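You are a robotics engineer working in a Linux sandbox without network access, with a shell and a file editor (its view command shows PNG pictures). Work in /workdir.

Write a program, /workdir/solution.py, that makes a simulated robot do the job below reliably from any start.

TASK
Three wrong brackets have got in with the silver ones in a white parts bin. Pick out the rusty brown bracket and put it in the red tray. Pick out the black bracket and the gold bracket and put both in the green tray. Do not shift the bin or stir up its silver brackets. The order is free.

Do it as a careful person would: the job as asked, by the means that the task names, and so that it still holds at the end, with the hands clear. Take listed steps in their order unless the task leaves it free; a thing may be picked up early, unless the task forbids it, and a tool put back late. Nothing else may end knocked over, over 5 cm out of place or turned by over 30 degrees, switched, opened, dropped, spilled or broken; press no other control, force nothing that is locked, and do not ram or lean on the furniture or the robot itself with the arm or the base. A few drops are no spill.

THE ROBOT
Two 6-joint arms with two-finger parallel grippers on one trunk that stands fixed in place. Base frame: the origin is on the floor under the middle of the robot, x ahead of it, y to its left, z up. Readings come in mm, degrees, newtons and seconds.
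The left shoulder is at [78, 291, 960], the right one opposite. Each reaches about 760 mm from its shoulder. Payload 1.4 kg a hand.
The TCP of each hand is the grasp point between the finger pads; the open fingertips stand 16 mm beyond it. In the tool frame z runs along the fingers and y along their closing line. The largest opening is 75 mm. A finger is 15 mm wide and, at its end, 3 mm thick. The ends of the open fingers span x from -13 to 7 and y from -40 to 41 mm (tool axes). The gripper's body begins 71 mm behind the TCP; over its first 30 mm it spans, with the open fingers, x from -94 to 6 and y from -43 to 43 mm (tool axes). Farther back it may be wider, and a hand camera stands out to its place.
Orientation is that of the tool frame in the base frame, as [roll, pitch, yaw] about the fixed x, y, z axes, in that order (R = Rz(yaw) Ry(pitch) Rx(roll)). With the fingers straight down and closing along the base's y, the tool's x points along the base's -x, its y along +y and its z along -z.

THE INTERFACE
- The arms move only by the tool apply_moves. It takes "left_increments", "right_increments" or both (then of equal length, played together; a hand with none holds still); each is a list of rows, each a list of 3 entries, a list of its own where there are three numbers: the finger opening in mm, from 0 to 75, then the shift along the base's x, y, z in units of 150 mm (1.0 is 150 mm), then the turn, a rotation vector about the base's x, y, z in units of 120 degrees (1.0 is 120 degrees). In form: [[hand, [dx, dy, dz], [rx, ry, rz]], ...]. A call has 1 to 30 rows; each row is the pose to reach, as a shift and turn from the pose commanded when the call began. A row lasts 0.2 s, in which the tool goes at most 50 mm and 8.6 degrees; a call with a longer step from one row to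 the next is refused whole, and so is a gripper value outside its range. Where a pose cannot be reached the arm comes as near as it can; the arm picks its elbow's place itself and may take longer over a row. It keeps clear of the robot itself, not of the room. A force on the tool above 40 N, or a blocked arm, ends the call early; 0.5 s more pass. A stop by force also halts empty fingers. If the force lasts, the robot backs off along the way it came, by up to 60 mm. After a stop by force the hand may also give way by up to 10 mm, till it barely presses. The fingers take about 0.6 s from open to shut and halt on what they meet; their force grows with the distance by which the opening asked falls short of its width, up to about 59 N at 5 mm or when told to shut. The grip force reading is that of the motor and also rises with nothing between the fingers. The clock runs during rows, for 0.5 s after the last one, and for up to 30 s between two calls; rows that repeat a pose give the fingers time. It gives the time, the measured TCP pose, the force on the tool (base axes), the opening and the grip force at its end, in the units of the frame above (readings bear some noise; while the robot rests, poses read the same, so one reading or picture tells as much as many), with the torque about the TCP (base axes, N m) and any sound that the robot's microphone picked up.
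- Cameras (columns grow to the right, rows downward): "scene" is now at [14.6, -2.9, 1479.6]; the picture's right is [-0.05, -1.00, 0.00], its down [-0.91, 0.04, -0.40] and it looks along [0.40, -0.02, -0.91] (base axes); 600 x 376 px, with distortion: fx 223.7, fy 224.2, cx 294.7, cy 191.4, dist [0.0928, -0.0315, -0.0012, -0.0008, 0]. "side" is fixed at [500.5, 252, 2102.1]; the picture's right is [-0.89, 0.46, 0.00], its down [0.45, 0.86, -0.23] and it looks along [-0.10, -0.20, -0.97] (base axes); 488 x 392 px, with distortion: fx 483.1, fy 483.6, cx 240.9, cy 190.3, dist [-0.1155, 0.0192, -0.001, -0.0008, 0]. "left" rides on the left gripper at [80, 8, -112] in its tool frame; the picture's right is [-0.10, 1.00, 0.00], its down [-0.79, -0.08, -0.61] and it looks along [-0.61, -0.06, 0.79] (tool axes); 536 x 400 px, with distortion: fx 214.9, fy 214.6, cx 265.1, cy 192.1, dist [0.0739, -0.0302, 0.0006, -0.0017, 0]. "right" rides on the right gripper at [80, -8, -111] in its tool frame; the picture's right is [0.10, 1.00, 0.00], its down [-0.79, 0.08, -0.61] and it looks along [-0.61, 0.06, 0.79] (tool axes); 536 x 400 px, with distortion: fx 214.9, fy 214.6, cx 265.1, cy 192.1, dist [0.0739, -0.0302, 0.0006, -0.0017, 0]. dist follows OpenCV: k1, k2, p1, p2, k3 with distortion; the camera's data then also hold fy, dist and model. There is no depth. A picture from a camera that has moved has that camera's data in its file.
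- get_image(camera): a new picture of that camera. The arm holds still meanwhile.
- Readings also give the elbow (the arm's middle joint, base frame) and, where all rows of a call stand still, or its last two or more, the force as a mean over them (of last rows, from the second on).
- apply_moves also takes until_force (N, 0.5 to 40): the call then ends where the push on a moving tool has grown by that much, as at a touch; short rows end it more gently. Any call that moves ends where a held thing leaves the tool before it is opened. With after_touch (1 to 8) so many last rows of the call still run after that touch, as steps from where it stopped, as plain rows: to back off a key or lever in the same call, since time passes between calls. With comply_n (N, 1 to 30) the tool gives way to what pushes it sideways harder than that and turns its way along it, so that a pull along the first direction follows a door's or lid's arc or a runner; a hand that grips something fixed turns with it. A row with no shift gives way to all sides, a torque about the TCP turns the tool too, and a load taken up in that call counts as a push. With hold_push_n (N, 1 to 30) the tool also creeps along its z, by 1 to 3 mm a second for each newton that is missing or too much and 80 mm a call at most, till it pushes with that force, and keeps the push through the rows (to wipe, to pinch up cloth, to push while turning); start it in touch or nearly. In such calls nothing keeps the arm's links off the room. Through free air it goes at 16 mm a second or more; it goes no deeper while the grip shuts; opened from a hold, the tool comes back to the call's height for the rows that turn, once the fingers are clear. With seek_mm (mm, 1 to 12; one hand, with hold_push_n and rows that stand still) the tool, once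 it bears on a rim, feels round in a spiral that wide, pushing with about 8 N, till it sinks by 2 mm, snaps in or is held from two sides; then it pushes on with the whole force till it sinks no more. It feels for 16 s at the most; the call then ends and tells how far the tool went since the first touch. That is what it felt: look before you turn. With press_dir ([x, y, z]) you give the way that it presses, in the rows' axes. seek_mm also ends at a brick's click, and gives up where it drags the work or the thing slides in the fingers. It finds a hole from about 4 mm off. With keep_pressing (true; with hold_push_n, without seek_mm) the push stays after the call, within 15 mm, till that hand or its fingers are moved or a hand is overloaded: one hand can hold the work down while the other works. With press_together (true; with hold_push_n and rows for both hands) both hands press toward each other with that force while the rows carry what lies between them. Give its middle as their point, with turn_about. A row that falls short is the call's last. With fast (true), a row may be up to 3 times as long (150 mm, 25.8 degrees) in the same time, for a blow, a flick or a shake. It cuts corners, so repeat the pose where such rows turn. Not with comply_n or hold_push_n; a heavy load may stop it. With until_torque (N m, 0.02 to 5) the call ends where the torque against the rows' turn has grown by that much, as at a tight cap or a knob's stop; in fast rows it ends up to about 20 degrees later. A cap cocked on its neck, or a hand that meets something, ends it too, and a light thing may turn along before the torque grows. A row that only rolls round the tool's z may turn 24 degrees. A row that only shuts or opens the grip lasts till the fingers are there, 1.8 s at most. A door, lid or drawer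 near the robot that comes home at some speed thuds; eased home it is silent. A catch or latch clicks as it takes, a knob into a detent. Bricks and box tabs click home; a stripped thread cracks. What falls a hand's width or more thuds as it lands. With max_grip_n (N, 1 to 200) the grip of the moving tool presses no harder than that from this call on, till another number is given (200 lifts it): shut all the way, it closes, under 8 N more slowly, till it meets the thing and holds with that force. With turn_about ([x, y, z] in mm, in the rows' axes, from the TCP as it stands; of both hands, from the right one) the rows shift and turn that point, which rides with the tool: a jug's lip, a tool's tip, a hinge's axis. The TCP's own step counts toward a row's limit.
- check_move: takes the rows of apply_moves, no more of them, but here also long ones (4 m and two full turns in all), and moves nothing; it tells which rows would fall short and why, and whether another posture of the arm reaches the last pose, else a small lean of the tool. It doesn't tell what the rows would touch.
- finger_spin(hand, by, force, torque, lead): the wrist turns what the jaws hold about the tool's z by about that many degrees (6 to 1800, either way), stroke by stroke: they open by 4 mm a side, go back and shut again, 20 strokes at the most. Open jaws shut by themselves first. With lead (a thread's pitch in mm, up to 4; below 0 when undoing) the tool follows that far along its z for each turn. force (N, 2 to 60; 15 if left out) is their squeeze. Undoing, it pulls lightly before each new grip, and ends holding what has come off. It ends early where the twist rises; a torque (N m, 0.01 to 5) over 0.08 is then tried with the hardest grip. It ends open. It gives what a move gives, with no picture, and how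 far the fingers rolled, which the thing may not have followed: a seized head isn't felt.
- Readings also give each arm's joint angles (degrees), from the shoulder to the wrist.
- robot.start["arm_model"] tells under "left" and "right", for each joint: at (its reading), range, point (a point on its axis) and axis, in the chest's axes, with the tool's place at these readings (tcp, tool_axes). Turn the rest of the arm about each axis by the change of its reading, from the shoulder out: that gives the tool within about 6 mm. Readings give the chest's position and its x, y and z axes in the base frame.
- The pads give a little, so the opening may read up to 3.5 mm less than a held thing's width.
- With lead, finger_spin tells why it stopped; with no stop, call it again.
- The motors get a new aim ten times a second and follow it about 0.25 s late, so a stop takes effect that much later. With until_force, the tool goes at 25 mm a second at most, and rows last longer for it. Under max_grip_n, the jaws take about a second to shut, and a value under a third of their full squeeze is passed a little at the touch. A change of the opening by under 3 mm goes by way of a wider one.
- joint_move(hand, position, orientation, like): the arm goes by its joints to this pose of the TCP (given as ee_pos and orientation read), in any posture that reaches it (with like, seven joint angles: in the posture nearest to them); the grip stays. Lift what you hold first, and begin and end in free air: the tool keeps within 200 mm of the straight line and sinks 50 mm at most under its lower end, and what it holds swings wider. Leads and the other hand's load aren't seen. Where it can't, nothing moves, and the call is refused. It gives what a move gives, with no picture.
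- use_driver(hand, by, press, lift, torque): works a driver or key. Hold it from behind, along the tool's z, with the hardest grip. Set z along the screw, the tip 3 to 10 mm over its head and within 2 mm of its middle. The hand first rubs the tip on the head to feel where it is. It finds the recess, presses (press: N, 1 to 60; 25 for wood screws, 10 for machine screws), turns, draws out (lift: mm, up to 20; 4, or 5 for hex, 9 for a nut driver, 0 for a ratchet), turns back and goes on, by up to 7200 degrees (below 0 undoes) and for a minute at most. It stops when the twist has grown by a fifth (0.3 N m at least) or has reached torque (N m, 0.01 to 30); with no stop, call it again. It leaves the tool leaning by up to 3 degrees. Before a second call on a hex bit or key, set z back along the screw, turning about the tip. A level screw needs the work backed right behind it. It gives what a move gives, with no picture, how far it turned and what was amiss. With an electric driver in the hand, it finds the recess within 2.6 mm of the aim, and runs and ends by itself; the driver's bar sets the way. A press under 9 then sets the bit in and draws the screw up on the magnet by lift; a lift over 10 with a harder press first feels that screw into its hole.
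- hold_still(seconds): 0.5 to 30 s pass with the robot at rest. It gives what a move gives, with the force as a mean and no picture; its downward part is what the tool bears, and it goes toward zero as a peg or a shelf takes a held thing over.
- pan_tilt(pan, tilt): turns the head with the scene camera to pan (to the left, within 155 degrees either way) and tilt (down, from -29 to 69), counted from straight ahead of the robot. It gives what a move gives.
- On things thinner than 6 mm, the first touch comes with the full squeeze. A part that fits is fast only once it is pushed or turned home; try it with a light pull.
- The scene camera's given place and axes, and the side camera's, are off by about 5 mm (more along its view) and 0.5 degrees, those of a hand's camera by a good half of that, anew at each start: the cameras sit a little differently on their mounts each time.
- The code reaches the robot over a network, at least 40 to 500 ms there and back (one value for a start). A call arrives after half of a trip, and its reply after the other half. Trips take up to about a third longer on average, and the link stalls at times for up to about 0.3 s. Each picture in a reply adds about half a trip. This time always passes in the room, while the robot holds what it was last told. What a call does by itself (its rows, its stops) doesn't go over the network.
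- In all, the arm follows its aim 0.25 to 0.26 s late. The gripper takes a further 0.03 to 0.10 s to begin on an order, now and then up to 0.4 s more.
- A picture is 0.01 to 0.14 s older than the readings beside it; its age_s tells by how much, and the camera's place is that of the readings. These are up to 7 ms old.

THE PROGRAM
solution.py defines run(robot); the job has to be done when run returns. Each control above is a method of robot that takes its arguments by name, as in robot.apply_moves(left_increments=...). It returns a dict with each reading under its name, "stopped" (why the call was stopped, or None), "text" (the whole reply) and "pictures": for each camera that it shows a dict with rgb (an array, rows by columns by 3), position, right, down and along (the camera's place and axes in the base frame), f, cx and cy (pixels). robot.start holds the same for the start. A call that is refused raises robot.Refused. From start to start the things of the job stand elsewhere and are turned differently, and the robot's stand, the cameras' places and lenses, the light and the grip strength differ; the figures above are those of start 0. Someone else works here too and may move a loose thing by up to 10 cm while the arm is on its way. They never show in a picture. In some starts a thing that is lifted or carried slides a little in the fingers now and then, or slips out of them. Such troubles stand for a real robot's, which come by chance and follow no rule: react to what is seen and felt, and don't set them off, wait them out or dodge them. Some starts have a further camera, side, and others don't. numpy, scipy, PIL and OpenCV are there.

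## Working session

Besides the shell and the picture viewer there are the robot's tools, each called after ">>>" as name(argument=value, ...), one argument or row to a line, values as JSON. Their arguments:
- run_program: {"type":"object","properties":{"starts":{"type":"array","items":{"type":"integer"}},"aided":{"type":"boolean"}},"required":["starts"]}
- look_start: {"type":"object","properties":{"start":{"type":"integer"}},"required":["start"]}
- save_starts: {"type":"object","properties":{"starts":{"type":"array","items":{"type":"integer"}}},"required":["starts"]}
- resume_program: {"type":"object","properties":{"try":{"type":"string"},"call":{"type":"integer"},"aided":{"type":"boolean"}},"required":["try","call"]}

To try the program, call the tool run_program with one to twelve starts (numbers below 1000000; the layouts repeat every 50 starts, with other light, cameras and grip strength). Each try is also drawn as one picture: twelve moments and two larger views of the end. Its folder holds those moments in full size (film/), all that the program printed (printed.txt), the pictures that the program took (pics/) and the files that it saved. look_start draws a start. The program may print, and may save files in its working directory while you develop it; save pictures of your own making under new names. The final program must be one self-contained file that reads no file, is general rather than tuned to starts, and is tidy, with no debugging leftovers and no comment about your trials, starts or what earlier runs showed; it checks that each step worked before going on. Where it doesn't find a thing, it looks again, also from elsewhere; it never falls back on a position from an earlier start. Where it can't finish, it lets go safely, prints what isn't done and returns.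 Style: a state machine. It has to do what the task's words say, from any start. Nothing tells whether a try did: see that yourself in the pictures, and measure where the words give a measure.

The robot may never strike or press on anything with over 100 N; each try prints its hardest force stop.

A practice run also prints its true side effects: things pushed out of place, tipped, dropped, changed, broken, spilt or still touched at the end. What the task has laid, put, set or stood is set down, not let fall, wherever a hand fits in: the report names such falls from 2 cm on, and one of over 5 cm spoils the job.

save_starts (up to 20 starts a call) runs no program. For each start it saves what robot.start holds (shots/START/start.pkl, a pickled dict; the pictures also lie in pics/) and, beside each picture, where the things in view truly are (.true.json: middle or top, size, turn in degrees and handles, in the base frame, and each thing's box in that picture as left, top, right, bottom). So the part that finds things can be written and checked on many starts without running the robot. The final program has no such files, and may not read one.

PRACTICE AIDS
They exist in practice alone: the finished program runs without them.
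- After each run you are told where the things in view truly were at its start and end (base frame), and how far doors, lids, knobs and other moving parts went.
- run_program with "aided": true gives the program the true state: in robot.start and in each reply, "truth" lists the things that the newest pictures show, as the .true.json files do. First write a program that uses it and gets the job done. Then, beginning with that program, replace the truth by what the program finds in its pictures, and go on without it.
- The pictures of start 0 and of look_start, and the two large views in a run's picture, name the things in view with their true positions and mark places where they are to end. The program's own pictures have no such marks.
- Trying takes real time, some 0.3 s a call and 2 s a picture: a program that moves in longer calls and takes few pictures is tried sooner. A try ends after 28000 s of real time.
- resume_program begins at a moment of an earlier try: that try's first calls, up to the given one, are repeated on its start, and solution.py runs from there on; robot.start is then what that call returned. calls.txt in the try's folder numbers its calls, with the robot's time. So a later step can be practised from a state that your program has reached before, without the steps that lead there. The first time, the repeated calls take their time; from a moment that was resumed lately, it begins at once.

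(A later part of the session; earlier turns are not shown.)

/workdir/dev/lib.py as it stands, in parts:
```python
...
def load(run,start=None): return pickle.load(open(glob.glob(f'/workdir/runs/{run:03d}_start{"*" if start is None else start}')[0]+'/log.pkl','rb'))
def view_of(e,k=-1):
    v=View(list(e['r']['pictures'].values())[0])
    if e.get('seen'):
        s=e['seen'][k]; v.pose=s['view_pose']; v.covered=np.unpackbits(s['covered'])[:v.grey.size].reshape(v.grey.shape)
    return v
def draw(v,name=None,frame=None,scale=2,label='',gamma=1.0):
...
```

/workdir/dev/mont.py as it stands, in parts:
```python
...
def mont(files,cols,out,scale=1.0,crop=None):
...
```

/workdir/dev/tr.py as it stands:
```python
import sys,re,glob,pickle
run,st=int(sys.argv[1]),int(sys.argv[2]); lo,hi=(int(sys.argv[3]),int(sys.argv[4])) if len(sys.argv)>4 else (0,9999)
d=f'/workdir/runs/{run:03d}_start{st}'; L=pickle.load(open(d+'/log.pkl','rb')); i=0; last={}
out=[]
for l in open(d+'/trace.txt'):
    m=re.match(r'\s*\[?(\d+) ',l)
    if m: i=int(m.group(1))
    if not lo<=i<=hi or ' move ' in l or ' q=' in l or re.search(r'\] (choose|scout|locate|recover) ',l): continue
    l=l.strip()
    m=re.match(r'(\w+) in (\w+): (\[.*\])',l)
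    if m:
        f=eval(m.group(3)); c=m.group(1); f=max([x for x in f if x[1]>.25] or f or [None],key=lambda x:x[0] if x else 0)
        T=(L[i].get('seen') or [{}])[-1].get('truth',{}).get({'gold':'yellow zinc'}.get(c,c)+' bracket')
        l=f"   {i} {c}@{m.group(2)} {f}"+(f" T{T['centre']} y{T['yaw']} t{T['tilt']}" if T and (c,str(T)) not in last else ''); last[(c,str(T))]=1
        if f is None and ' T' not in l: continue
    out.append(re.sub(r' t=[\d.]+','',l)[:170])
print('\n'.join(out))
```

```bash
cd /workdir; cat src/h_job.py
```

```text
# ------------------------------------------------------------------------------------- the job

NEAR, FAR = (130, 150, 175, 200, 230), (260, 300)      # distances from which a hand camera looks
OVER, HOVER = 34.0, 11.0        # stops above a grip: over the walls, and with the fingertips over the bracket
OPENINGS = (23, 19)             # of the fingers round a bracket, the roomiest first
ATTEMPTS, AIMS = 8, 4           # limits to the tries at one bracket, and to the approaches within a try
BLOCKS, SURVEYS = 8, 4          # limits to stopped moves and to surveys


@dataclass(eq=False)
class Bracket:
    """What is known of one of the wrong brackets."""
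    colour: str
    tray: str
    ground: str = "bin"             # what it was last known to be in or on
    pose: np.ndarray = None         # in the frame of that ground
    eye: np.ndarray = None          # from where it was seen there
    laid: bool = False              # set down in its tray, or past being taken up there again
    seen_after: int = None          # how many picks had been made when it was last seen in its tray
    snagged: bool = False           # it has met the tray's rim on its way down
    attempts: int = 0
    failed_arm: Arm = None


class Job:
    """The state machine: each state is a method that returns the next one, or None at the end."""

    def __init__(self, robot):
        self.robot = robot
        self.arms = [Arm(robot, side) for side in ("left", "right")]
        self.arm = None                     # the arm at work; the other one is parked
        self.front = robot.start["head pan, tilt"][0]       # direction of the work from the robot
        self.places = {}                    # poses of the bin and the trays
        self.measured = set()               # those of them that the arm at work has measured
        self.mistaken = []                  # points where a container was sought in vain
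        self.brackets = [Bracket(colour, tray) for colour, tray in DESTINATION.items()]
        self.bracket = self.grip = self.release = None      # the work in hand
        self.surveys = self.aims = self.picks = self.blocks = 0

    def run(self):
        state = self.survey
        while state is not None and self.blocks < BLOCKS + 2:
            try:
                state = state()
            except Slipped:
                state = self.recover
            except (Blocked, self.robot.Refused):
                self.blocks += 1
                state = self.back_off if self.blocks < BLOCKS else self.give_up
        for bracket in self.brackets:
            if bracket.seen_after is None:
                print(f"Not done: the {bracket.colour} bracket was not seen in the {bracket.tray} tray.")

    # States

    def survey(self):
        """Find roughly where the bin and the trays stand."""
        self.surveys += 1
        for view in self.overviews():
            for name in [name for name in SHAPES if name not in self.places]:
                spotted = spot_bins(view, self.spot(0, 0), 350) if name == "bin" else spot_trays(view, name)
                for frame in reversed(spotted):
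                    if all(length(frame[:3, 3] - point) > 30 for point in self.mistaken):
                        self.places[name] = frame
            if "bin" in self.places:
                self.front = heading(self.places["bin"][:3, 3])
            if len(self.places) == len(SHAPES):
                return self.choose
        self.mistaken.clear()
        return self.choose

    def choose(self):
        """Take on the next bracket, with the arm that is best placed for it.

        A bracket is done with when it has been seen in its tray since the last pick.
        """
        if len(self.places) < len(SHAPES) and self.surveys < SURVEYS:
            return self.survey
        waiting = [bracket for bracket in self.brackets
                   if bracket.seen_after != self.picks and bracket.attempts < ATTEMPTS
                   and {"bin", bracket.tray, bracket.ground} <= {"table", *self.places}]
        if not waiting:
            return self.finish
        self.bracket = bracket = min(waiting, key=lambda bracket: bracket.laid)
        bracket.attempts, self.aims = bracket.attempts + 1, 0
        ends = np.array([self.whereabouts(bracket)[:2, 3], self.places[bracket.tray][:2, 3]])
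        self.use(min(self.arms, key=lambda arm: (arm is bracket.failed_arm, length(ends - arm.points[0, :2]).max())))
        return self.scout

    def scout(self):
        """Let the arm's own camera measure the bin, and the tray that is to take the bracket."""
        arm, bracket = self.arm, self.bracket
        self.rise()
        arm.set_opening(OPENINGS[0])
        if arm.aligned or self.visit("bin", FAR):
            if bracket.laid or bracket.tray in self.measured or self.visit(bracket.tray):
                return self.locate
        bracket.failed_arm = arm
        return self.choose

    def locate(self):
        """Look for the bracket where it was last known to be, then ever farther from there."""
        bracket = self.bracket
        for name, patch in self.hiding_places():
            for view in self.views(name, patch):
                ground = Ground(view, name, patch, self.places)
                for other in self.brackets:
                    if other is not bracket and other.ground == name != "table":
                        self.seek(other, ground)
                if self.seek(bracket, ground):
                    return self.choose if bracket.laid else self.approach
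            if name not in ("table", *self.places):
                return self.choose
        bracket.failed_arm, bracket.seen_after = self.arm, None
        bracket.attempts += 2
        return self.choose

    def approach(self):
        """Plan a grip, and bring the open fingers over the bracket.

        One that has fallen into its own tray is taken up to be set down properly, if there is room.
        """
        arm, bracket = self.arm, self.bracket
        self.aims += 1
        if self.aims > AIMS:
            return self.choose
        planned, home = self.whereabouts(bracket), bracket.ground == bracket.tray
        openings = OPENINGS if bracket.ground in SHAPES else (31, *OPENINGS)
        self.grip = plan_grip(arm, planned, self.places, self.neighbours(), openings, least_gap=3 if home else 0)
        if self.grip is None or self.plan_release() is None:
            bracket.laid, bracket.failed_arm = home, arm
            return self.choose
        arm.set_opening(self.grip.opening)
        self.travel(raised(planned @ self.grip.relative, OVER))
        return self.confirm

    def confirm(self):
        """See from close by that the bracket lies as planned; if not, plan anew.

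        From this low a wall may hide it, or a reflection discolour it; then the sight from above stands.
        """
        bracket, view = self.bracket, self.arm.look()
        planned, walled = self.whereabouts(bracket), bracket.ground in SHAPES
        if not self.measure(view, bracket.ground):
            return self.choose
        if length(self.whereabouts(bracket)[:3, 3] - planned[:3, 3]) > 10:
            return self.approach
        ground = Ground(view, bracket.ground, on_table(planned), self.places, radius=30)
        seen = ground.find(bracket.colour, strictness=2.4 if walled else 0.5)
        if seen is None:
            return self.grasp
        along, across, _ = np.abs((seen - bracket.pose)[:3, 3] @ turn("z", heading(bracket.pose[:3, 0]))[:3, :3])
        if walled and along < 16 and across < 3.5:
            return self.grasp
        if not walled and max(along, across) < 5 and abs(seen[:3, 0] @ planned[:3, 0]) > 0.95:
            bracket.pose[:2, 3] = seen[:2, 3]
            return self.grasp
        corrected = perch((bracket.eye, bracket.pose), (ground.eye, seen)) if walled else seen
        if corrected is None:
            return self.choose
        bracket.pose = corrected
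        return self.approach

    def grasp(self):
        """Lower the fingers round the bracket and close them."""
        arm, bracket = self.arm, self.bracket
        goal = bracket.pose @ self.grip.relative
        if (self.steer(bracket.ground, goal, HOVER, (3, 1.4, 4)) > (5, 2, 6)).any():
            return self.choose
        # If the bracket lies on others, the fingers come to rest early, and close there.
        if (self.steer(bracket.ground, goal, 0, (4, 2.5, 2)) > (7, 3.5, HOVER)).any():
            return self.choose
        arm.set_opening(0)
        if not EMPTY < arm.width < 17.5:
            arm.set_opening(self.grip.opening)
            return self.choose
        arm.load = inverse(self.grip.relative)
        self.picks += 1
        return self.deliver

    def deliver(self):
        """Carry the bracket to just above a free spot in its tray."""
        bracket, trusted = self.bracket, False
        for _ in range(3):
            tray = self.places[bracket.tray]
            self.release = self.plan_release()
            if self.release is None:
                bracket.failed_arm = self.arm
                break
            self.travel(raised(tray @ self.release, OVER))
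            if (self.steer(bracket.tray, self.release, OVER, (3, 3, 5)) < (5, 5, 8)).all() or trusted:
                return self.set_down
            if not self.visit(bracket.tray, FAR):
                break
            trusted = length(self.places[bracket.tray][:3, 3] - tray[:3, 3]) < 10
        return self.put_back

    def set_down(self):
        """Lower the bracket past the tray's rim to its floor, and let it go."""
        arm, bracket = self.arm, self.bracket
        goal = self.places[bracket.tray] @ self.release
        for height in (9, 0):
            arm.move(raised(goal, height), pace=8, learn=False)
            if arm.pose[2, 3] > goal[2, 3] + 16:
                bracket.snagged = True
                raise Blocked
        self.measure(arm.look(), bracket.tray)
        if length((self.places[bracket.tray] @ self.release - goal)[:2, 3]) > 12:
            return self.deliver
        bracket.ground, bracket.pose, bracket.laid = bracket.tray, self.release @ arm.load, True
        self.let_go()
        return self.locate

    def put_back(self):
        """Lay the bracket down where it was taken from."""
        bracket = self.bracket
        goal = bracket.pose @ self.grip.relative
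        self.travel(raised(self.frame(bracket.ground) @ goal, OVER))
        self.steer(bracket.ground, goal, OVER, (3, 2, 5))
        self.arm.move(raised(self.frame(bracket.ground) @ goal, 2), pace=8, learn=False)
        self.let_go()
        return self.choose

    def recover(self):
        """Note where the bracket slipped out of the fingers, so that the search begins there."""
        self.bracket.ground, self.bracket.pose = "table", self.arm.pose @ self.arm.load
        self.let_go()
        return self.choose

    def back_off(self):
        """Lift the hand clear after a move was stopped."""
        if self.arm is None:
            return self.choose
        self.rise()
        return self.choose if self.arm.load is None else self.deliver if self.blocks % 2 else self.put_back

    def give_up(self):
        """Lower a held bracket straight down to whatever lies below it, and let it go there."""
        arm = self.arm
        if arm is not None and arm.load is not None:
            below = [rim_level(name) - SHAPES[name].depth for name, frame in self.places.items()
                     if (np.abs((inverse(frame) @ arm.pose)[:2, 3]) < SHAPES[name].outer).all()]
            height = lowest(arm.pose, arm.extent()) - max(below, default=TABLE_Z)
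            with contextlib.suppress(Blocked):
                arm.move(raised(arm.pose, 2 - height), pace=8, learn=False)
            self.let_go()
        return self.finish

    def finish(self):
        """Take both hands clear."""
        self.use(None)

    # What is where

    def frame(self, ground):
        return self.places[ground] if ground in SHAPES else np.eye(4)

    def whereabouts(self, bracket):
        return self.frame(bracket.ground) @ (np.eye(4) if bracket.pose is None else bracket.pose)

    def neighbours(self):
        """Points of the other brackets, as far as they have been seen."""
        known = [other for other in self.brackets if other is not self.bracket and other.pose is not None
                 and other.ground in (*self.places, "table")]
        return np.reshape([carry(self.whereabouts(other), BRACKET_POINTS) for other in known], (-1, 3))

    def spot(self, ahead, aside):
        """A point of the table, counted from where the bin may be expected."""
        return carry(turn("z", self.front), [[450 + ahead, aside, TABLE_Z]])[0]

    def hiding_places(self):
        """The containers and some patches of table, in order of distance from where the bracket last was."""
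        last = on_table(self.whereabouts(self.bracket))
        places = [(length(frame[:2, 3] - last[:2, 3]) - 60, name, frame) for name, frame in self.places.items()]
        places += [(0, "table", last)] + [(120, "table", last @ turn("z", yaw) @ pose((110, 0, 0)) @ turn("z", -yaw))
                                          for yaw in range(0, 360, 60)]
        return [(name, frame) for _, name, frame in sorted(places, key=lambda place: place[0])]

    def seek(self, bracket, ground):
        """Note where a bracket lies, if it shows on this ground."""
        seen = ground.find(bracket.colour)
        if seen is not None:
            bracket.ground, bracket.pose, bracket.eye = ground.name, seen, ground.eye
            bracket.laid &= ground.name == bracket.tray
            bracket.seen_after = self.picks if bracket.laid else None
        return seen is not None

    def plan_release(self):
        """Brackets that share a tray get one half of it each, as long as that works."""
        bracket = self.bracket
        shared = sum(other.tray == bracket.tray for other in self.brackets) > 1
        for spots in ((-21, 21), (0,)) if shared and not bracket.snagged else ((0,),):
            release = plan_release(self.arm, self.grip, self.whereabouts(bracket), bracket.tray, self.places,
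                                   self.neighbours(), spots)
            if release is not None:
                return release
        return None

    # Moves

    def use(self, chosen):
        """Set one arm to work, or none, and park the rest high and to their own sides."""
        if chosen is not self.arm:
            self.measured.clear()
        if self.arm is not None:
            self.rise()
        for arm in self.arms:
            bearing = arm.bearing(self.spot(0, 0)) + (50 if arm.side == "left" else -50)
            rest = pose((*arm.points[0, :2], TABLE_Z + 240)) @ turn("z", bearing) @ pose((220, 0, 0)) @ DOWN
            if arm is not chosen and length(arm.pose[:3, 3] - rest[:3, 3]) > 25:
                arm.move(rest)
        self.arm = chosen

    def rise(self):
        """Lift the hand straight up to the travel level."""
        missing = CLEAR_Z - lowest(self.arm.pose, self.arm.extent())
        if missing > 4:
            self.arm.move(raised(self.arm.pose, missing), pace=15)

    def travel(self, target):
        """Go to a pose by way of the travel level."""
        self.rise()
        self.arm.move(raised(target, max(CLEAR_Z - lowest(target, self.arm.extent()), 0)), target)

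    def steer(self, ground, goal, height, tolerance):
        """Bring the tool to a height over a goal, checking by camera; gives the miss along, across and up."""
        for _ in range(5):
            self.arm.move(raised(self.frame(ground) @ goal, height), pace=8)
            if ground in SHAPES and not self.measure(self.arm.look(), ground):
                return np.full(3, np.inf)
            miss = difference(self.arm.pose, raised(self.frame(ground) @ goal, height))[:3]
            resting = height == 0 and miss[2] > 5
            miss = np.abs(miss @ turn("z", heading(self.arm.pose[:3, 1]) - 90)[:3, :3])
            if (miss < tolerance).all() or miss.max() > 12 or resting:
                break
        return miss

    def let_go(self):
        self.arm.load = None
        self.arm.set_opening(self.grip.opening)

    # Looks

    def overviews(self):
        """Views of the whole work place: from the head, then from the hands."""
        for pan in (0, 0, 45, -45):
            self.use(None)
            self.robot.pan_tilt(pan=self.front + pan, tilt=57.0)
            yield View(self.robot.get_image(camera="scene")["pictures"]["scene"])
        for ahead, aside in itertools.product((0, 130), (270, -270, 0)):
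            spot = self.spot(ahead, aside)
            self.use(min(self.arms, key=lambda arm: length(spot[:2] - arm.points[0, :2])))
            view = self.look("table", pose(spot), FAR, ())
            if view is not None:
                yield view

    def look(self, name, frame, distances, earlier):
        """Take the hand camera over a container or a patch of table; gives its view, or None."""
        arm = self.arm
        target = plan_look(arm, name, frame, distances, earlier, self.places)
        if target is None:
            return None
        self.travel(target)
        view = arm.look()
        if arm.load is None and len(arm.finger_views) < 3:
            arm.calibrate(view)
        return arm.dress(view)

    def views(self, name, patch=None, distances=NEAR):
        """Views of a container, which is measured in each, or of a patch of table, from different sides.

        A container that doesn't show is sought from higher up and toward the robot, where the
        camera sees least; if that fails too, it is forgotten.
        """
        eyes, shown = [], False
        for attempt in range(4 if name in SHAPES else 1):
            aim, lost = self.places.get(name, patch), attempt > 0 and not shown
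            if lost:
                aim = pose(turn("z", self.arm.bearing(aim[:3, 3]))[:3, 0] * -35 * (attempt - 1)) @ aim
            view = self.look(name, aim, FAR if lost else distances, eyes)
            if view is None:
                break
            eyes.append(view.eye)
            if self.measure(view, name):
                shown = True
                if length(self.places.get(name, patch)[:3, 3] - aim[:3, 3]) < 45:
                    yield view
        if eyes and not shown and self.arm.load is None:
            self.mistaken.append(self.places.pop(name)[:3, 3])

    def visit(self, name, distances=NEAR):
        return next(self.views(name, None, distances), None) is not None

    def measure(self, view, name):
        """Update a container's place, and the arm's offsets, from a hand camera's view."""
        if name in SHAPES:
            frame = measure_container(view, name, self.places[name], 1.0 if self.arm.aligned else 5.0,
                                      name in self.measured)
            if frame is None:
                return False
            self.places[name] = self.arm.align(frame, rim_level(name))
            self.arm.dress(view)
            self.measured.add(name)
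        return True


def run(robot):
    Job(robot).run()
```

```bash
cd /workdir; cat src/z_dev.py; ls dev; cat dev/lib.py dev/gl.py dev/cast.py dev/gp.py
```

```text
# ================================================================= development harness
import pickle, traceback, time
np.set_printoptions(precision=1, suppress=True, linewidth=200, floatmode="fixed")
LOG, TRUTH, JOB = [], {}, []
OUT = open("trace.txt", "w")


def say(*a):
    print(*a, file=OUT, flush=True)


class Proxy:
    def __init__(self, robot):
        self.robot, self.start, self.Refused = robot, robot.start, robot.Refused
        LOG.append(dict(call="start", r=self.start)); self.note(self.start)

    def note(self, r):
        for t in r.get("truth") or []:
            if t["name"] != "steel bracket" and t["centre"][0] < 900: TRUTH[t["name"]] = t

    def __getattr__(self, name):
        def call(**kw):
            if FAULT: kw = FAULT(self, name, kw) or kw
            try:
                r = getattr(self.robot, name)(**kw)
            except self.Refused as e:
                say("  !! refused", name, e); print("refused", name, e); raise
            LOG.append(dict(call=name, kw=kw, r=r)); self.note(r)
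            if r.get("stopped") or any("reach" in k for k in r):
                say("  !!", len(LOG) - 1, name, r.get("stopped"), [(k, r[k]) for k in r if "reach" in k], r["text"][:1200] if r.get("stopped") else ""); print("!!", len(LOG) - 1, str(r.get("stopped"))[:90])
            for k in r:
                if "sound" in k: say("  sound", len(LOG) - 1, r[k])
            return r
        return call


STATES = []
def _wrap_state(name):
    f = getattr(Job, name)
    def g(self):
        clock = [e["r"]["clock"] for e in LOG if "clock" in e["r"]][-1]
        say(f"[{len(LOG)} t={clock}] {name} {self.bracket and self.bracket.colour} {self.arm and self.arm.side} w={self.arm and self.arm.width}")
        STATES.append(name)
        return f(self)
    setattr(Job, name, g)


for _n in ("survey", "choose", "scout", "locate", "approach", "confirm", "grasp", "deliver", "set_down", "put_back", "recover", "back_off", "give_up", "finish"):
    _wrap_state(_n)

_measure = Job.measure
def _m(self, view, name):
    before = self.places.get(name)
    ok = _measure(self, view, name)
    LOG[-1].setdefault("seen", []).append(dict(name=name if name in SHAPES else None, ok=ok, side=self.arm.side, view_pose=view.pose.copy(), frame=self.places.get(name), covered=np.packbits(view.covered),
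        mount=self.arm.mount, tool=self.arm.pose, offset=self.arm.offset.copy(), width=self.arm.width, colour=self.bracket.colour, load=self.arm.load, truth=dict(TRUTH), places=dict(self.places), before=before))
    if ok and before is not None:
        q = fit_container(view, name, self.places[name], 1, False)[1]
        LOG[-1]["seen"][-1]["q"] = q
        say(f"    {len(LOG)-1} {name} q={q:.2f} moved", difference(self.places[name], before)[[0, 1, 5]], "offset", self.arm.offset, "tool", self.arm.pose[:3, 3])
    elif not ok: say(f"    {len(LOG)-1} {name} NOT MEASURED")
    return ok
Job.measure = _m

_matches = Ground.matches
def _mt(self, colour):
    found = list(_matches(self, colour))
    say(f"      {colour} in {self.name}:", [(round(float(m[0])), round(float(m[1]), 2), m[2][:3, 3].round(1).tolist(), round(heading(m[2][:3, 0])), round(float(m[2][2, 2]), 1)) for m in found if m[1] > 0.05])
    LOG[-1].setdefault("found", []).append((colour, self.name, found))
    return found
Ground.matches = _mt

_ground = Ground.__init__
def _g(self, view, name, patch, places, radius=95):
    LOG[-1]["ground"] = (name, places.get(name, patch), dict(places), radius)
    _ground(self, view, name, patch, places, radius)
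Ground.__init__ = _g

_move = Arm.move
def _mv(self, *targets, **kw):
    _move(self, *targets, **kw)
    say(f"      {len(LOG)-1} move {self.side} to", targets[-1][:3, 3], "err", difference(self.pose, targets[-1]), "trail", (self.command - self.joints).round(2).tolist())
Arm.move = _mv

_steer = Job.steer
def _st(self, ground, goal, height, tol):
    ok = _steer(self, ground, goal, height, tol)
    say("    steer", ground, height, bool((ok < tol).all()), difference(self.arm.pose, raised(self.frame(ground) @ goal, height)))
    return ok
Job.steer = _st


def run(robot):
    try:
        job = Job(Proxy(robot)); JOB.append(job); job.run()
    except Exception:
        print(traceback.format_exc()[-900:]); say(traceback.format_exc())
    print(len(LOG), "calls;", {n: STATES.count(n) for n in ("survey", "approach", "grasp", "deliver", "put_back", "recover", "back_off") if STATES.count(n)})
    pickle.dump(LOG, open("log.pkl", "wb"))


FAULT = None
an1.py
an2.py
an3.py
an4.py
an5.py
an6.py
binviews.pkl
cast.py
data.py
ds.pkl
ev1.py
ev2.py
ev3.py
ev4.py
ev5.py
ev6.py
fault_block.py
fault_move.py
fault_slip.py
files.pkl
fing.pkl
gl.py
gp.py
kin.py
lib.py
main.py
mont.py
probe_head.py
show.py
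sum.py
t10.py
t11.py
t12.py
t13.py
t14.py
t15.py
t16.py
t17.py
t18.py
t19.py
t2.py
t20.py
t21.py
t22.py
t23.py
t3.py
t4.py
t5.py
t6.py
t7.py
t8.py
t9.py
tr.py
truths.py
v0.py
import glob, os, sys, pickle, json
import numpy as np
np.set_printoptions(precision=2,suppress=True,linewidth=220,floatmode='fixed')
_src=''.join(open(f).read() for f in sorted(glob.glob('/workdir/src/[a-y]_*.py')))
open('/workdir/dev/main.py','w').write(_src)
sys.path.insert(0,'/workdir/dev')
from main import *
import main
from mont import mont
class Fake:
    def __init__(s,start): s.start=start
def shot(n): return pickle.load(open(f'/workdir/shots/{n}/start.pkl','rb'))
def load(run,start=None): return pickle.load(open(glob.glob(f'/workdir/runs/{run:03d}_start{"*" if start is None else start}')[0]+'/log.pkl','rb'))
def view_of(e,k=-1):
    v=View(list(e['r']['pictures'].values())[0])
    if e.get('seen'):
        s=e['seen'][k]; v.pose=s['view_pose']; v.covered=np.unpackbits(s['covered'])[:v.grey.size].reshape(v.grey.shape)
    return v
def draw(v,name=None,frame=None,scale=2,label='',gamma=1.0):
    im=cv2.resize((255*(v.rgb[...,::-1]/255)**gamma).astype(np.uint8),None,fx=scale,fy=scale,interpolation=cv2.INTER_CUBIC)
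    if name:
        P=(bin_outline if name=='bin' else tray_outline)(carry(inverse(frame),[v.eye])[0])[0]
        uv=v.project(P,frame)
        for u,s in zip(uv,v.sees(uv)): cv2.circle(im,tuple(((u+.5)*scale-.5).round().astype(int)),1,(255,0,255) if s else (255,255,0),-1)
    cv2.putText(im,label,(3,16),0,.6,(0,0,255),2)
    return im
from lib import *
def grounds(runs):
    for run in runs:
        for d in sorted(glob.glob(f'/workdir/runs/{run:03d}_start*'),key=lambda p:int(p.split('start')[1])):
            st=int(d.split('start')[1]); L=pickle.load(open(d+'/log.pkl','rb'))
            for i,e in enumerate(L):
                if 'ground' in e: yield run,st,i,e
def ground(e):
    v=view_of(e); return v,Ground(v,*e["ground"])
def panel(e,colour,label):
    v,G=ground(e); px=v.project(G.cells,e['ground'][1])
    rgb=np.clip(sample(v.rgb,px),0,255); rgb=(255*(rgb/255)**.7).astype(np.uint8)[...,::-1]
    g=lambda x:cv2.cvtColor(np.clip(x*127+128,0,255).astype(np.uint8),cv2.COLOR_GRAY2BGR)
    s=np.s_[35:-35,30:-30]
    im=np.hstack([rgb[s],g(G.evidence(colour))[s]]); cv2.putText(im,label,(2,10),0,.4,(0,0,255),1); return im
if __name__=='__main__':
    ims=[]
    for run,st,i,e in grounds([int(x) for x in sys.argv[2:]]):
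        for c,g,f in e.get('found',[]):
            ok=[m for m in f if m[1]>.25]; fit=max(ok,key=lambda m:m[0])[1] if ok else max([m[1] for m in f]+[0])
            if fit<float(sys.argv[1]) and g!='table': ims.append(panel(e,c,f'{st}:{i} {c} {fit:.2f}'))
    print(len(ims)); mont(ims[:20],4,'/workdir/view/a.png',1.1)
from lib import *
from PIL import Image
rows=[]; files={}
seen=set()
for d in sorted(glob.glob('/workdir/shots/*'))+sorted(glob.glob('/workdir/runs/*_start*')):
    st=int(d.split('start')[-1]) if 'runs' in d else int(d.split('/')[-1])
    if st in seen: continue
    seen.add(st)
    for c in ('scene','left','right','side'):
        f=f'{d}/pics/000_{c}.png'
        if not os.path.exists(f): continue
        files[st,c]=f
        im=np.asarray(Image.open(f).convert('RGB'),np.float32); g=im.mean(2); m=(g>60)&(im.max(2)<250)
        l=np.log(im[m]+6); hp=g-cv2.GaussianBlur(g,(0,0),1); mp=cv2.GaussianBlur(g,(0,0),1)-cv2.GaussianBlur(g,(0,0),2.5)
        rows.append((st,c,np.median(l[:,0]-l[:,1]),np.median(l[:,2]-l[:,1]),np.median(g),np.percentile(g,90),(im.max(2)>=250).mean()*100,np.percentile(np.abs(hp),30),np.percentile(np.abs(hp),99)/np.percentile(np.abs(mp),99), np.percentile(g,2)))
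print(len(seen),'starts')
names='r-g b-g median p90 sat% noise sharp black'.split()
for c in ('scene','left','right','side'):
    R=[r for r in rows if r[1]==c]; a=np.array([r[2:] for r in R]); print(c,len(R))
    for k,n in enumerate(names):
        o=np.argsort(a[:,k]); print(f'  {n:7}',np.percentile(a[:,k],[5,50,95]),'low',[(R[i][0],round(float(a[i,k]),2)) for i in o[:3]],'high',[(R[i][0],round(float(a[i,k]),2)) for i in o[-3:]])
pickle.dump(files,open('files.pkl','wb'))
from gl import *
ims=[]
for a in sys.argv[1:]:
    run,st,i,c=a.split(':'); e=load(int(run),int(st))[int(i)]; ims.append(panel(e,c,a))
mont(ims,min(3,len(ims)),'/workdir/view/a.png',1.2)
```

```bash
cd /workdir/dev; export OMP_NUM_THREADS=1 OPENBLAS_NUM_THREADS=1; python cast.py; cat show.py mont.py; ls ../runs | sed 's/_start.*//' | sort | uniq -c | tr '\n' ' '
```

```text
148 starts
scene 148
  r-g     [-0.08 -0.03  0.01] low [(27, -0.2), (16, -0.11), (209, -0.1)] high [(42, 0.03), (110, 0.04), (44, 0.04)]
  b-g     [-0.01  0.04  0.10] low [(110, -0.03), (37, -0.03), (32, -0.03)] high [(2, 0.12), (27, 0.13), (202, 0.15)]
  median  [ 80.00  91.67 115.28] low [(46, 66.0), (229, 75.67), (110, 77.33)] high [(53, 122.0), (79, 125.33), (100, 127.0)]
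  p90     [165.13 186.83 214.12] low [(128, 155.67), (39, 157.0), (38, 157.67)] high [(58, 222.0), (9, 225.0), (75, 240.0)]
  sat%    [0.00 1.46 6.73] low [(0, 0.0), (214, 0.0), (230, 0.0)] high [(11, 7.97), (9, 7.99), (75, 10.35)]
  noise   [0.35 0.40 0.45] low [(46, 0.34), (98, 0.34), (229, 0.34)] high [(1, 0.46), (14, 0.47), (117, 0.47)]
  sharp   [0.93 1.23 1.51] low [(107, 0.9), (46, 0.91), (4, 0.91)] high [(203, 1.57), (239, 1.58), (139, 1.59)]
  black   [14.33 18.33 23.88] low [(46, 12.33), (78, 12.67), (93, 13.33)] high [(75, 25.0), (83, 25.0), (79, 25.67)]
left 148
  r-g     [-0.07 -0.02  0.03] low [(227, -0.09), (221, -0.09), (114, -0.09)] high [(110, 0.05), (97, 0.06), (37, 0.06)]
  b-g     [-0.02  0.03  0.09] low [(37, -0.06), (212, -0.06), (39, -0.05)] high [(105, 0.1), (221, 0.1), (16, 0.11)]
  median  [ 67.33  85.50 103.88] low [(10, 53.33), (218, 59.67), (75, 62.33)] high [(109, 110.33), (11, 117.33), (233, 130.33)]
  p90     [153.47 181.17 211.32] low [(10, 131.33), (1, 139.67), (92, 140.33)] high [(228, 237.67), (233, 247.33), (11, 252.33)]
  sat%    [0.00 0.44 3.06] low [(1, 0.0), (10, 0.0), (207, 0.0)] high [(228, 9.45), (233, 10.3), (11, 12.43)]
  noise   [0.34 0.38 0.43] low [(39, 0.32), (207, 0.33), (10, 0.33)] high [(3, 0.45), (30, 0.45), (228, 0.46)]
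  sharp   [0.57 0.83 1.19] low [(41, 0.52), (217, 0.53), (114, 0.54)] high [(24, 1.23), (38, 1.23), (22, 1.24)]
  black   [ 8.12 13.50 18.55] low [(10, 5.0), (218, 7.0), (205, 7.67)] high [(113, 19.33), (11, 23.67), (225, 24.33)]
right 148
  r-g     [-0.09 -0.04  0.01] low [(116, -0.32), (1, -0.12), (119, -0.11)] high [(2, 0.01), (106, 0.04), (215, 0.1)]
  b-g     [0.00 0.04 0.10] low [(30, -0.06), (215, -0.03), (31, -0.02)] high [(128, 0.11), (221, 0.12), (116, 0.21)]
  median  [ 65.67  86.00 112.22] low [(114, 57.67), (95, 61.33), (147, 62.33)] high [(88, 131.33), (238, 140.33), (210, 203.0)]
  p90     [141.68 164.67 195.98] low [(28, 125.0), (71, 128.67), (35, 129.67)] high [(110, 206.67), (238, 214.0), (210, 255.0)]
  sat%    [0.00 0.08 1.65] low [(11, 0.0), (15, 0.0), (14, 0.0)] high [(79, 2.3), (238, 2.37), (210, 41.43)]
  noise   [0.35 0.38 0.44] low [(128, 0.3), (228, 0.3), (28, 0.31)] high [(224, 0.46), (203, 0.47), (210, 0.55)]
  sharp   [0.60 0.86 1.24] low [(39, 0.55), (96, 0.56), (53, 0.56)] high [(81, 1.27), (17, 1.28), (203, 1.31)]
  black   [ 6.00 11.33 17.00] low [(71, 4.0), (95, 4.67), (111, 4.67)] high [(37, 17.67), (88, 17.67), (210, 39.0)]
side 148
  r-g     [-0.07 -0.02  0.03] low [(77, -0.1), (58, -0.09), (79, -0.09)] high [(200, 0.04), (23, 0.04), (239, 0.06)]
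  b-g     [-0.03  0.02  0.09] low [(215, -0.06), (43, -0.05), (6, -0.04)] high [(235, 0.1), (18, 0.11), (76, 0.15)]
  median  [ 77.25  99.33 117.55] low [(9, 61.33), (37, 63.33), (98, 65.67)] high [(31, 124.33), (3, 129.0), (2, 134.33)]
  p90     [182.27 210.17 237.10] low [(9, 135.67), (98, 157.67), (28, 168.33)] high [(103, 245.0), (2, 251.33), (238, 254.67)]
  sat%    [0.00 0.60 7.60] low [(1, 0.0), (10, 0.0), (15, 0.0)] high [(103, 11.02), (2, 14.99), (238, 16.63)]
  noise   [0.36 0.41 0.51] low [(128, 0.32), (117, 0.33), (97, 0.34)] high [(55, 0.54), (81, 0.55), (48, 0.55)]
  sharp   [0.61 0.85 1.36] low [(24, 0.57), (16, 0.57), (25, 0.59)] high [(231, 1.5), (28, 1.53), (104, 1.67)]
  black   [ 9.33 15.00 21.55] low [(9, 6.0), (201, 6.67), (59, 7.33)] high [(228, 24.33), (239, 28.33), (237, 28.67)]
from lib import *
# show.py run:start:i,i,i ...
ims=[]
for a in sys.argv[3:]:
    run,st,idx=a.split(':'); L=load(int(run),int(st))
    for i in idx.split(','):
        i=int(i)
        while not L[i]["r"].get("pictures"): i-=1
        e=L[i]; s=(e.get('seen') or [dict(name=None,frame=None)])[-1]
        ims.append(draw(view_of(e),s['name'] if s['frame'] is not None else None,s['frame'],2,f"{st}:{i}",gamma=.8))
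mont(ims,int(sys.argv[1]),'/workdir/view/a.png',float(sys.argv[2]))
import sys,cv2,numpy as np
def mont(files,cols,out,scale=1.0,crop=None):
    ims=[]
    for f in files:
        im=cv2.imread(f) if isinstance(f,str) else f
        if crop: im=im[crop[1]:crop[3],crop[0]:crop[2]]
        im=cv2.resize(im,None,fx=scale,fy=scale,interpolation=cv2.INTER_CUBIC)
        if isinstance(f,str): cv2.putText(im,f[-32:],(3,12),0,0.4,(0,255,255),1)
        ims.append(im)
    h=max(i.shape[0] for i in ims); w=max(i.shape[1] for i in ims)
    rows=(len(ims)+cols-1)//cols
    M=np.zeros((rows*h,cols*w,3),np.uint8)
    for k,i in enumerate(ims):
        r,c=divmod(k,cols); M[r*h:r*h+i.shape[0],c*w:c*w+i.shape[1]]=i
    cv2.imwrite(out,M)
if __name__=='__main__':
    mont(sys.argv[4:],int(sys.argv[2]),sys.argv[1],float(sys.argv[3]))
      1 004       1 005       1 006       1 007       1 008       2 009       8 010       2 011       6 012      12 013       4 014      12 015       6 016       6 017       8 018      12 019       6 020       4 021       6 022      12 023      12 024       1 025       3 028       1 029 
```

```bash
cd /workdir/dev; python - <<'E'
from lib import *
files=pickle.load(open('files.pkl','rb')) if os.path.exists('files.pkl') else None
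import time; time.sleep(45)
files=pickle.load(open('files.pkl','rb'))
ims=[]
for st,c in [(116,'right'),(116,'left'),(210,'right'),(210,'left'),(215,'right'),(27,'scene'),(0,'right'),(105,'left'),(108,'right')]:
    im=cv2.resize(cv2.imread(files[st,c]),(536,400)); cv2.putText(im,f'{st} {c}',(3,16),0,.6,(0,0,255),2); ims.append(im)
mont(ims,3,'/workdir/view/a.png',0.8)
E
```

```text
(no output)
```

View /workdir/view/a.png

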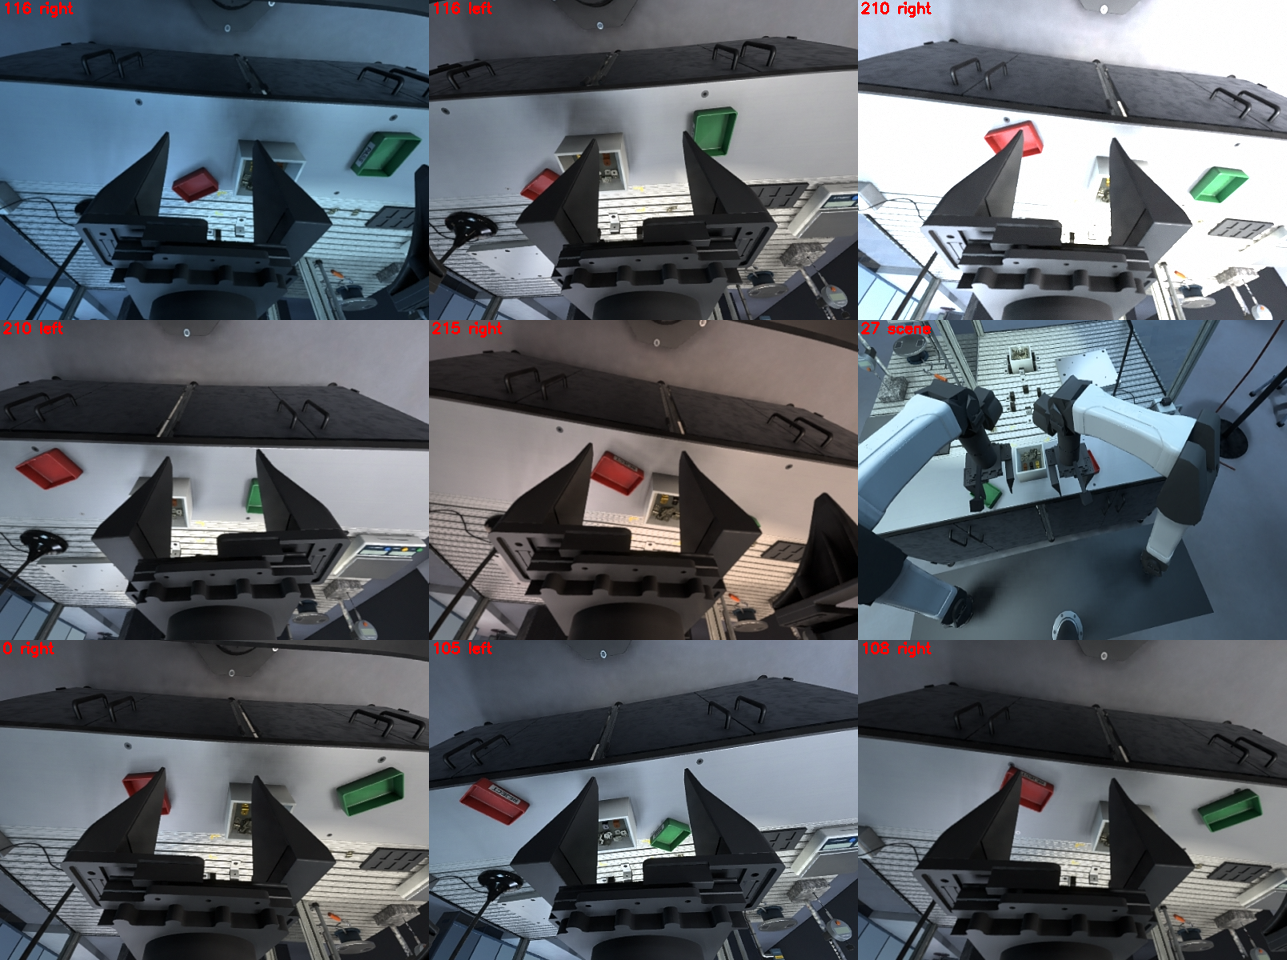

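```bash
cd /workdir/dev; export OMP_NUM_THREADS=1 OPENBLAS_NUM_THREADS=1; cat > cast2.py <<'E'
from lib import *
def stats(im):
    im=np.asarray(im,np.float32); g=im.mean(2); m=(g>60)&(im.max(2)<250); l=np.log(im[m]+6)
    return np.median(l[:,0]-l[:,1]),np.median(l[:,2]-l[:,1]),np.median(g),(im.min(2)>=250).mean()*100
for run,st in [(25,116),(28,210),(28,215),(28,233),(23,105),(23,108),(23,110)]:
    L=load(run,st); per={}
    for i,e in enumerate(L):
        for c,p in (e['r'].get('pictures') or {}).items(): per.setdefault(c,[]).append((i,*stats(p['rgb'])))
    print(run,st)
    for c,a in per.items():
        a=np.array(a)
        if len(a)>1: print('  ',c,len(a),'start',a[0,1:],'later p10/50/90 rg',np.percentile(a[1:,1],[0,10,50,90,100]),'bg',np.percentile(a[1:,2],[0,10,50,90,100]),'med',np.percentile(a[1:,3],[10,50,90]),'sat',np.percentile(a[1:,4],[10,50,90]))
E
python cast2.py; python tr.py 28 210 | head -70
```

```text
25 116
   scene 2 start [  0.00   0.03 102.67   1.05] later p10/50/90 rg [0.00 0.00 0.00 0.00 0.00] bg [0.03 0.03 0.03 0.03 0.03] med [101.00 101.00 101.00] sat [1.96 1.96 1.96]
   right 22 start [-0.32  0.21 75.33  0.00] later p10/50/90 rg [-0.35 -0.31 -0.30 -0.28 -0.28] bg [0.15 0.16 0.17 0.20 0.22] med [ 77.33 101.33 118.67] sat [0.00 0.00 0.00]
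   left 28 start [-0.02  0.04 86.00  0.25] later p10/50/90 rg [-0.06 -0.05 -0.03 -0.01  0.00] bg [0.01 0.01 0.03 0.08 0.08] med [ 93.80 129.00 149.73] sat [0.00 0.19 2.57]
28 210
   scene 4 start [-0.02  0.03 80.00  0.08] later p10/50/90 rg [-0.03 -0.02 -0.02 -0.00  0.00] bg [0.03 0.03 0.03 0.03 0.03] med [83.27 87.00 95.53] sat [0.24 0.26 0.40]
   right 5 start [ -0.04   0.08 203.00  36.26] later p10/50/90 rg [-0.05 -0.05 -0.04 -0.03 -0.03] bg [0.05 0.05 0.06 0.07 0.07] med [252.10 252.67 253.00] sat [51.16 52.87 54.59]
   left 5 start [-0.02  0.06 84.00  0.28] later p10/50/90 rg [-0.03 -0.03 -0.02 -0.01 -0.01] bg [0.04 0.04 0.04 0.04 0.04] med [ 81.30 104.17 124.47] sat [0.05 0.21 0.32]
28 215
   scene 2 start [ -0.02   0.02 104.67   2.05] later p10/50/90 rg [-0.01 -0.01 -0.01 -0.01 -0.01] bg [0.00 0.00 0.00 0.00 0.00] med [99.00 99.00 99.00] sat [0.14 0.14 0.14]
   right 3 start [ 0.10 -0.03 74.00  0.00] later p10/50/90 rg [0.11 0.11 0.12 0.12 0.12] bg [-0.07 -0.07 -0.06 -0.05 -0.05] med [114.07 118.33 122.60] sat [0.00 0.00 0.00]
   left 44 start [-0.02  0.02 84.67  0.00] later p10/50/90 rg [-0.05 -0.05 -0.04 -0.02 -0.01] bg [-0.03 -0.01  0.01  0.05  0.06] med [ 89.00 108.00 130.73] sat [0.00 0.00 0.55]
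28 233
   scene 2 start [  0.01  -0.02 119.33   4.44] later p10/50/90 rg [-0.01 -0.01 -0.01 -0.01 -0.01] bg [0.00 0.00 0.00 0.00 0.00] med [109.00 109.00 109.00] sat [3.65 3.65 3.65]
   right 11 start [ -0.03   0.03 117.33   0.00] later p10/50/90 rg [-0.04 -0.04 -0.02  0.00  0.01] bg [-0.02 -0.01  0.02  0.05  0.05] med [ 90.80 104.17 115.73] sat [0.00 0.00 0.00]
   left 17 start [ -0.02   0.03 130.33   8.69] later p10/50/90 rg [-0.04 -0.03 -0.03  0.00  0.00] bg [-0.01 -0.01  0.02  0.04  0.05] med [109.00 133.50 147.83] sat [0.17 0.83 3.42]
23 105
   scene 2 start [-0.05  0.07 86.33  0.21] later p10/50/90 rg [-0.05 -0.05 -0.05 -0.05 -0.05] bg [0.06 0.06 0.06 0.06 0.06] med [88.33 88.33 88.33] sat [0.21 0.21 0.21]
   right 12 start [-0.07  0.08 76.00  0.03] later p10/50/90 rg [-0.09 -0.09 -0.07 -0.05 -0.04] bg [0.05 0.06 0.08 0.09 0.09] med [ 63.00 109.00 125.33] sat [0.00 0.01 0.11]
   left 20 start [-0.09  0.10 75.33  0.07] later p10/50/90 rg [-0.12 -0.11 -0.11 -0.07 -0.07] bg [0.03 0.03 0.09 0.09 0.10] med [ 87.67 101.67 118.87] sat [0.00 0.00 0.01]
23 108
   scene 2 start [-0.04  0.05 94.67  0.00] later p10/50/90 rg [-0.04 -0.04 -0.04 -0.04 -0.04] bg [0.04 0.04 0.04 0.04 0.04] med [93.33 93.33 93.33] sat [0.30 0.30 0.30]
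   right 13 start [-0.03  0.04 74.00  0.00] later p10/50/90 rg [-0.06 -0.06 -0.03 -0.01 -0.01] bg [0.00 0.01 0.03 0.06 0.06] med [ 86.33 111.17 136.87] sat [0.00 0.00 0.04]
   left 18 start [-0.02  0.03 86.67  0.32] later p10/50/90 rg [-0.04 -0.04 -0.03 -0.01 -0.01] bg [-0.00  0.00  0.02  0.03  0.04] med [114.67 133.33 145.13] sat [0.00 0.01 1.21]
23 110
   scene 2 start [ 0.04 -0.03 77.33  0.00] later p10/50/90 rg [0.04 0.04 0.04 0.04 0.04] bg [-0.04 -0.04 -0.04 -0.04 -0.04] med [90.67 90.67 90.67] sat [0.00 0.00 0.00]
   right 12 start [-0.02  0.03 96.67  1.22] later p10/50/90 rg [-0.05 -0.05 -0.04  0.00  0.00] bg [-0.02 -0.01  0.05  0.05  0.05] med [104.67 127.67 142.33] sat [0.03 1.50 4.00]
   left 22 start [  0.05  -0.01 100.67   0.62] later p10/50/90 rg [0.01 0.02 0.04 0.06 0.06] bg [-0.05 -0.04 -0.03  0.00  0.03] med [130.33 155.67 176.00] sat [0.13 1.55 4.12]
[1] survey None None w=None
8 bin NOT MEASURED
10 bin NOT MEASURED
13 bin NOT MEASURED
15 bin NOT MEASURED
[16] survey rusty right w=22.8
22 bin NOT MEASURED
24 bin NOT MEASURED
27 bin NOT MEASURED
29 bin NOT MEASURED
[30] survey rusty left w=22.5
!! 34 apply_moves None [('right hand out of reach, approached as far as the arm can', 'row 25 (row 25: the arm would meet the other arm; short by 10.0 mm and 1.0 degrees)
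[35] back_off rusty right w=22.8
!! 35 apply_moves None [('right hand out of reach, approached as far as the arm can', 'row 1 (row 1: the arm would meet the other arm; short by 16.0 mm and 2.0 degrees)')
[36] back_off rusty right w=22.8
!! 36 apply_moves None [('right hand out of reach, approached as far as the arm can', 'row 1 (row 1: the arm would meet the other arm; short by 16.0 mm and 2.0 degrees)')
[37] back_off rusty right w=22.8
!! 37 apply_moves None [('right hand out of reach, approached as far as the arm can', 'row 1 (row 1: the arm would meet the other arm; short by 15.0 mm and 2.0 degrees)')
[38] back_off rusty right w=22.8
!! 38 apply_moves None [('right hand out of reach, approached as far as the arm can', 'row 1 (row 1: the arm would meet the other arm; short by 16.0 mm and 2.0 degrees)')
[39] back_off rusty right w=22.8
!! 39 apply_moves None [('right hand out of reach, approached as far as the arm can', 'row 1 (row 1: the arm would meet the other arm; short by 15.0 mm and 2.0 degrees)')
[40] back_off rusty right w=22.8
!! 41 apply_moves None [('right hand out of reach, approached as far as the arm can', 'row 20 (row 20: the arm would meet the other arm; short by 12.0 mm and 1.0 degrees)
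[42] back_off gold right w=22.8
!! 42 apply_moves None [('right hand out of reach, approached as far as the arm can', 'row 1 (row 1: the arm would meet the other arm; short by 16.0 mm and 1.0 degrees)')
[43] give_up gold right w=22.8
[43] finish gold right w=22.8
```

```bash
cd /workdir/dev; export OMP_NUM_THREADS=1 OPENBLAS_NUM_THREADS=1; python - <<'E'
from lib import *
L=load(28,210)
ims=[]
for i in (8,10,13,15,22,24):
    v=view_of(L[i]); ims.append(draw(v,None,None,1,str(i),gamma=1.5))
mont(ims,3,'/workdir/view/a.png',1.0)
L=load(25,116)
for i,e in enumerate(L):
    p=(e['r'].get('pictures') or {}).get('right')
    if p is not None and i in (0,12,14):
        im=np.asarray(p['rgb'],np.float32); g=im[...,1]; l=np.log(im+6)
        print(i,[(lo,round(float(np.median((l[...,0]-l[...,1])[(g>=lo)&(g<lo+25)])),2),round(float(np.median((l[...,2]-l[...,1])[(g>=lo)&(g<lo+25)])),2)) for lo in range(10,240,25) if ((g>=lo)&(g<lo+25)).any()])
E
```

```text
0 [(10, -0.39, 0.25), (35, -0.34, 0.22), (60, -0.34, 0.24), (85, -0.32, 0.19), (110, -0.35, 0.22), (135, -0.31, 0.2), (160, -0.27, 0.13), (185, -0.25, 0.1), (210, -0.25, 0.1), (235, -0.25, 0.08)]
12 [(10, -0.39, 0.24), (35, -0.34, 0.2), (60, -0.32, 0.2), (85, -0.32, 0.17), (110, -0.29, 0.18), (135, -0.28, 0.16), (160, -0.27, 0.15), (185, -0.26, 0.11), (210, -0.26, 0.11), (235, -0.25, 0.08)]
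14 [(10, -0.39, 0.26), (35, -0.36, 0.19), (60, -0.33, 0.18), (85, -0.32, 0.17), (110, -0.31, 0.17), (135, -0.33, 0.21), (160, -0.3, 0.19), (185, -0.26, 0.11), (210, -0.25, 0.11), (235, -0.24, 0.08)]
```

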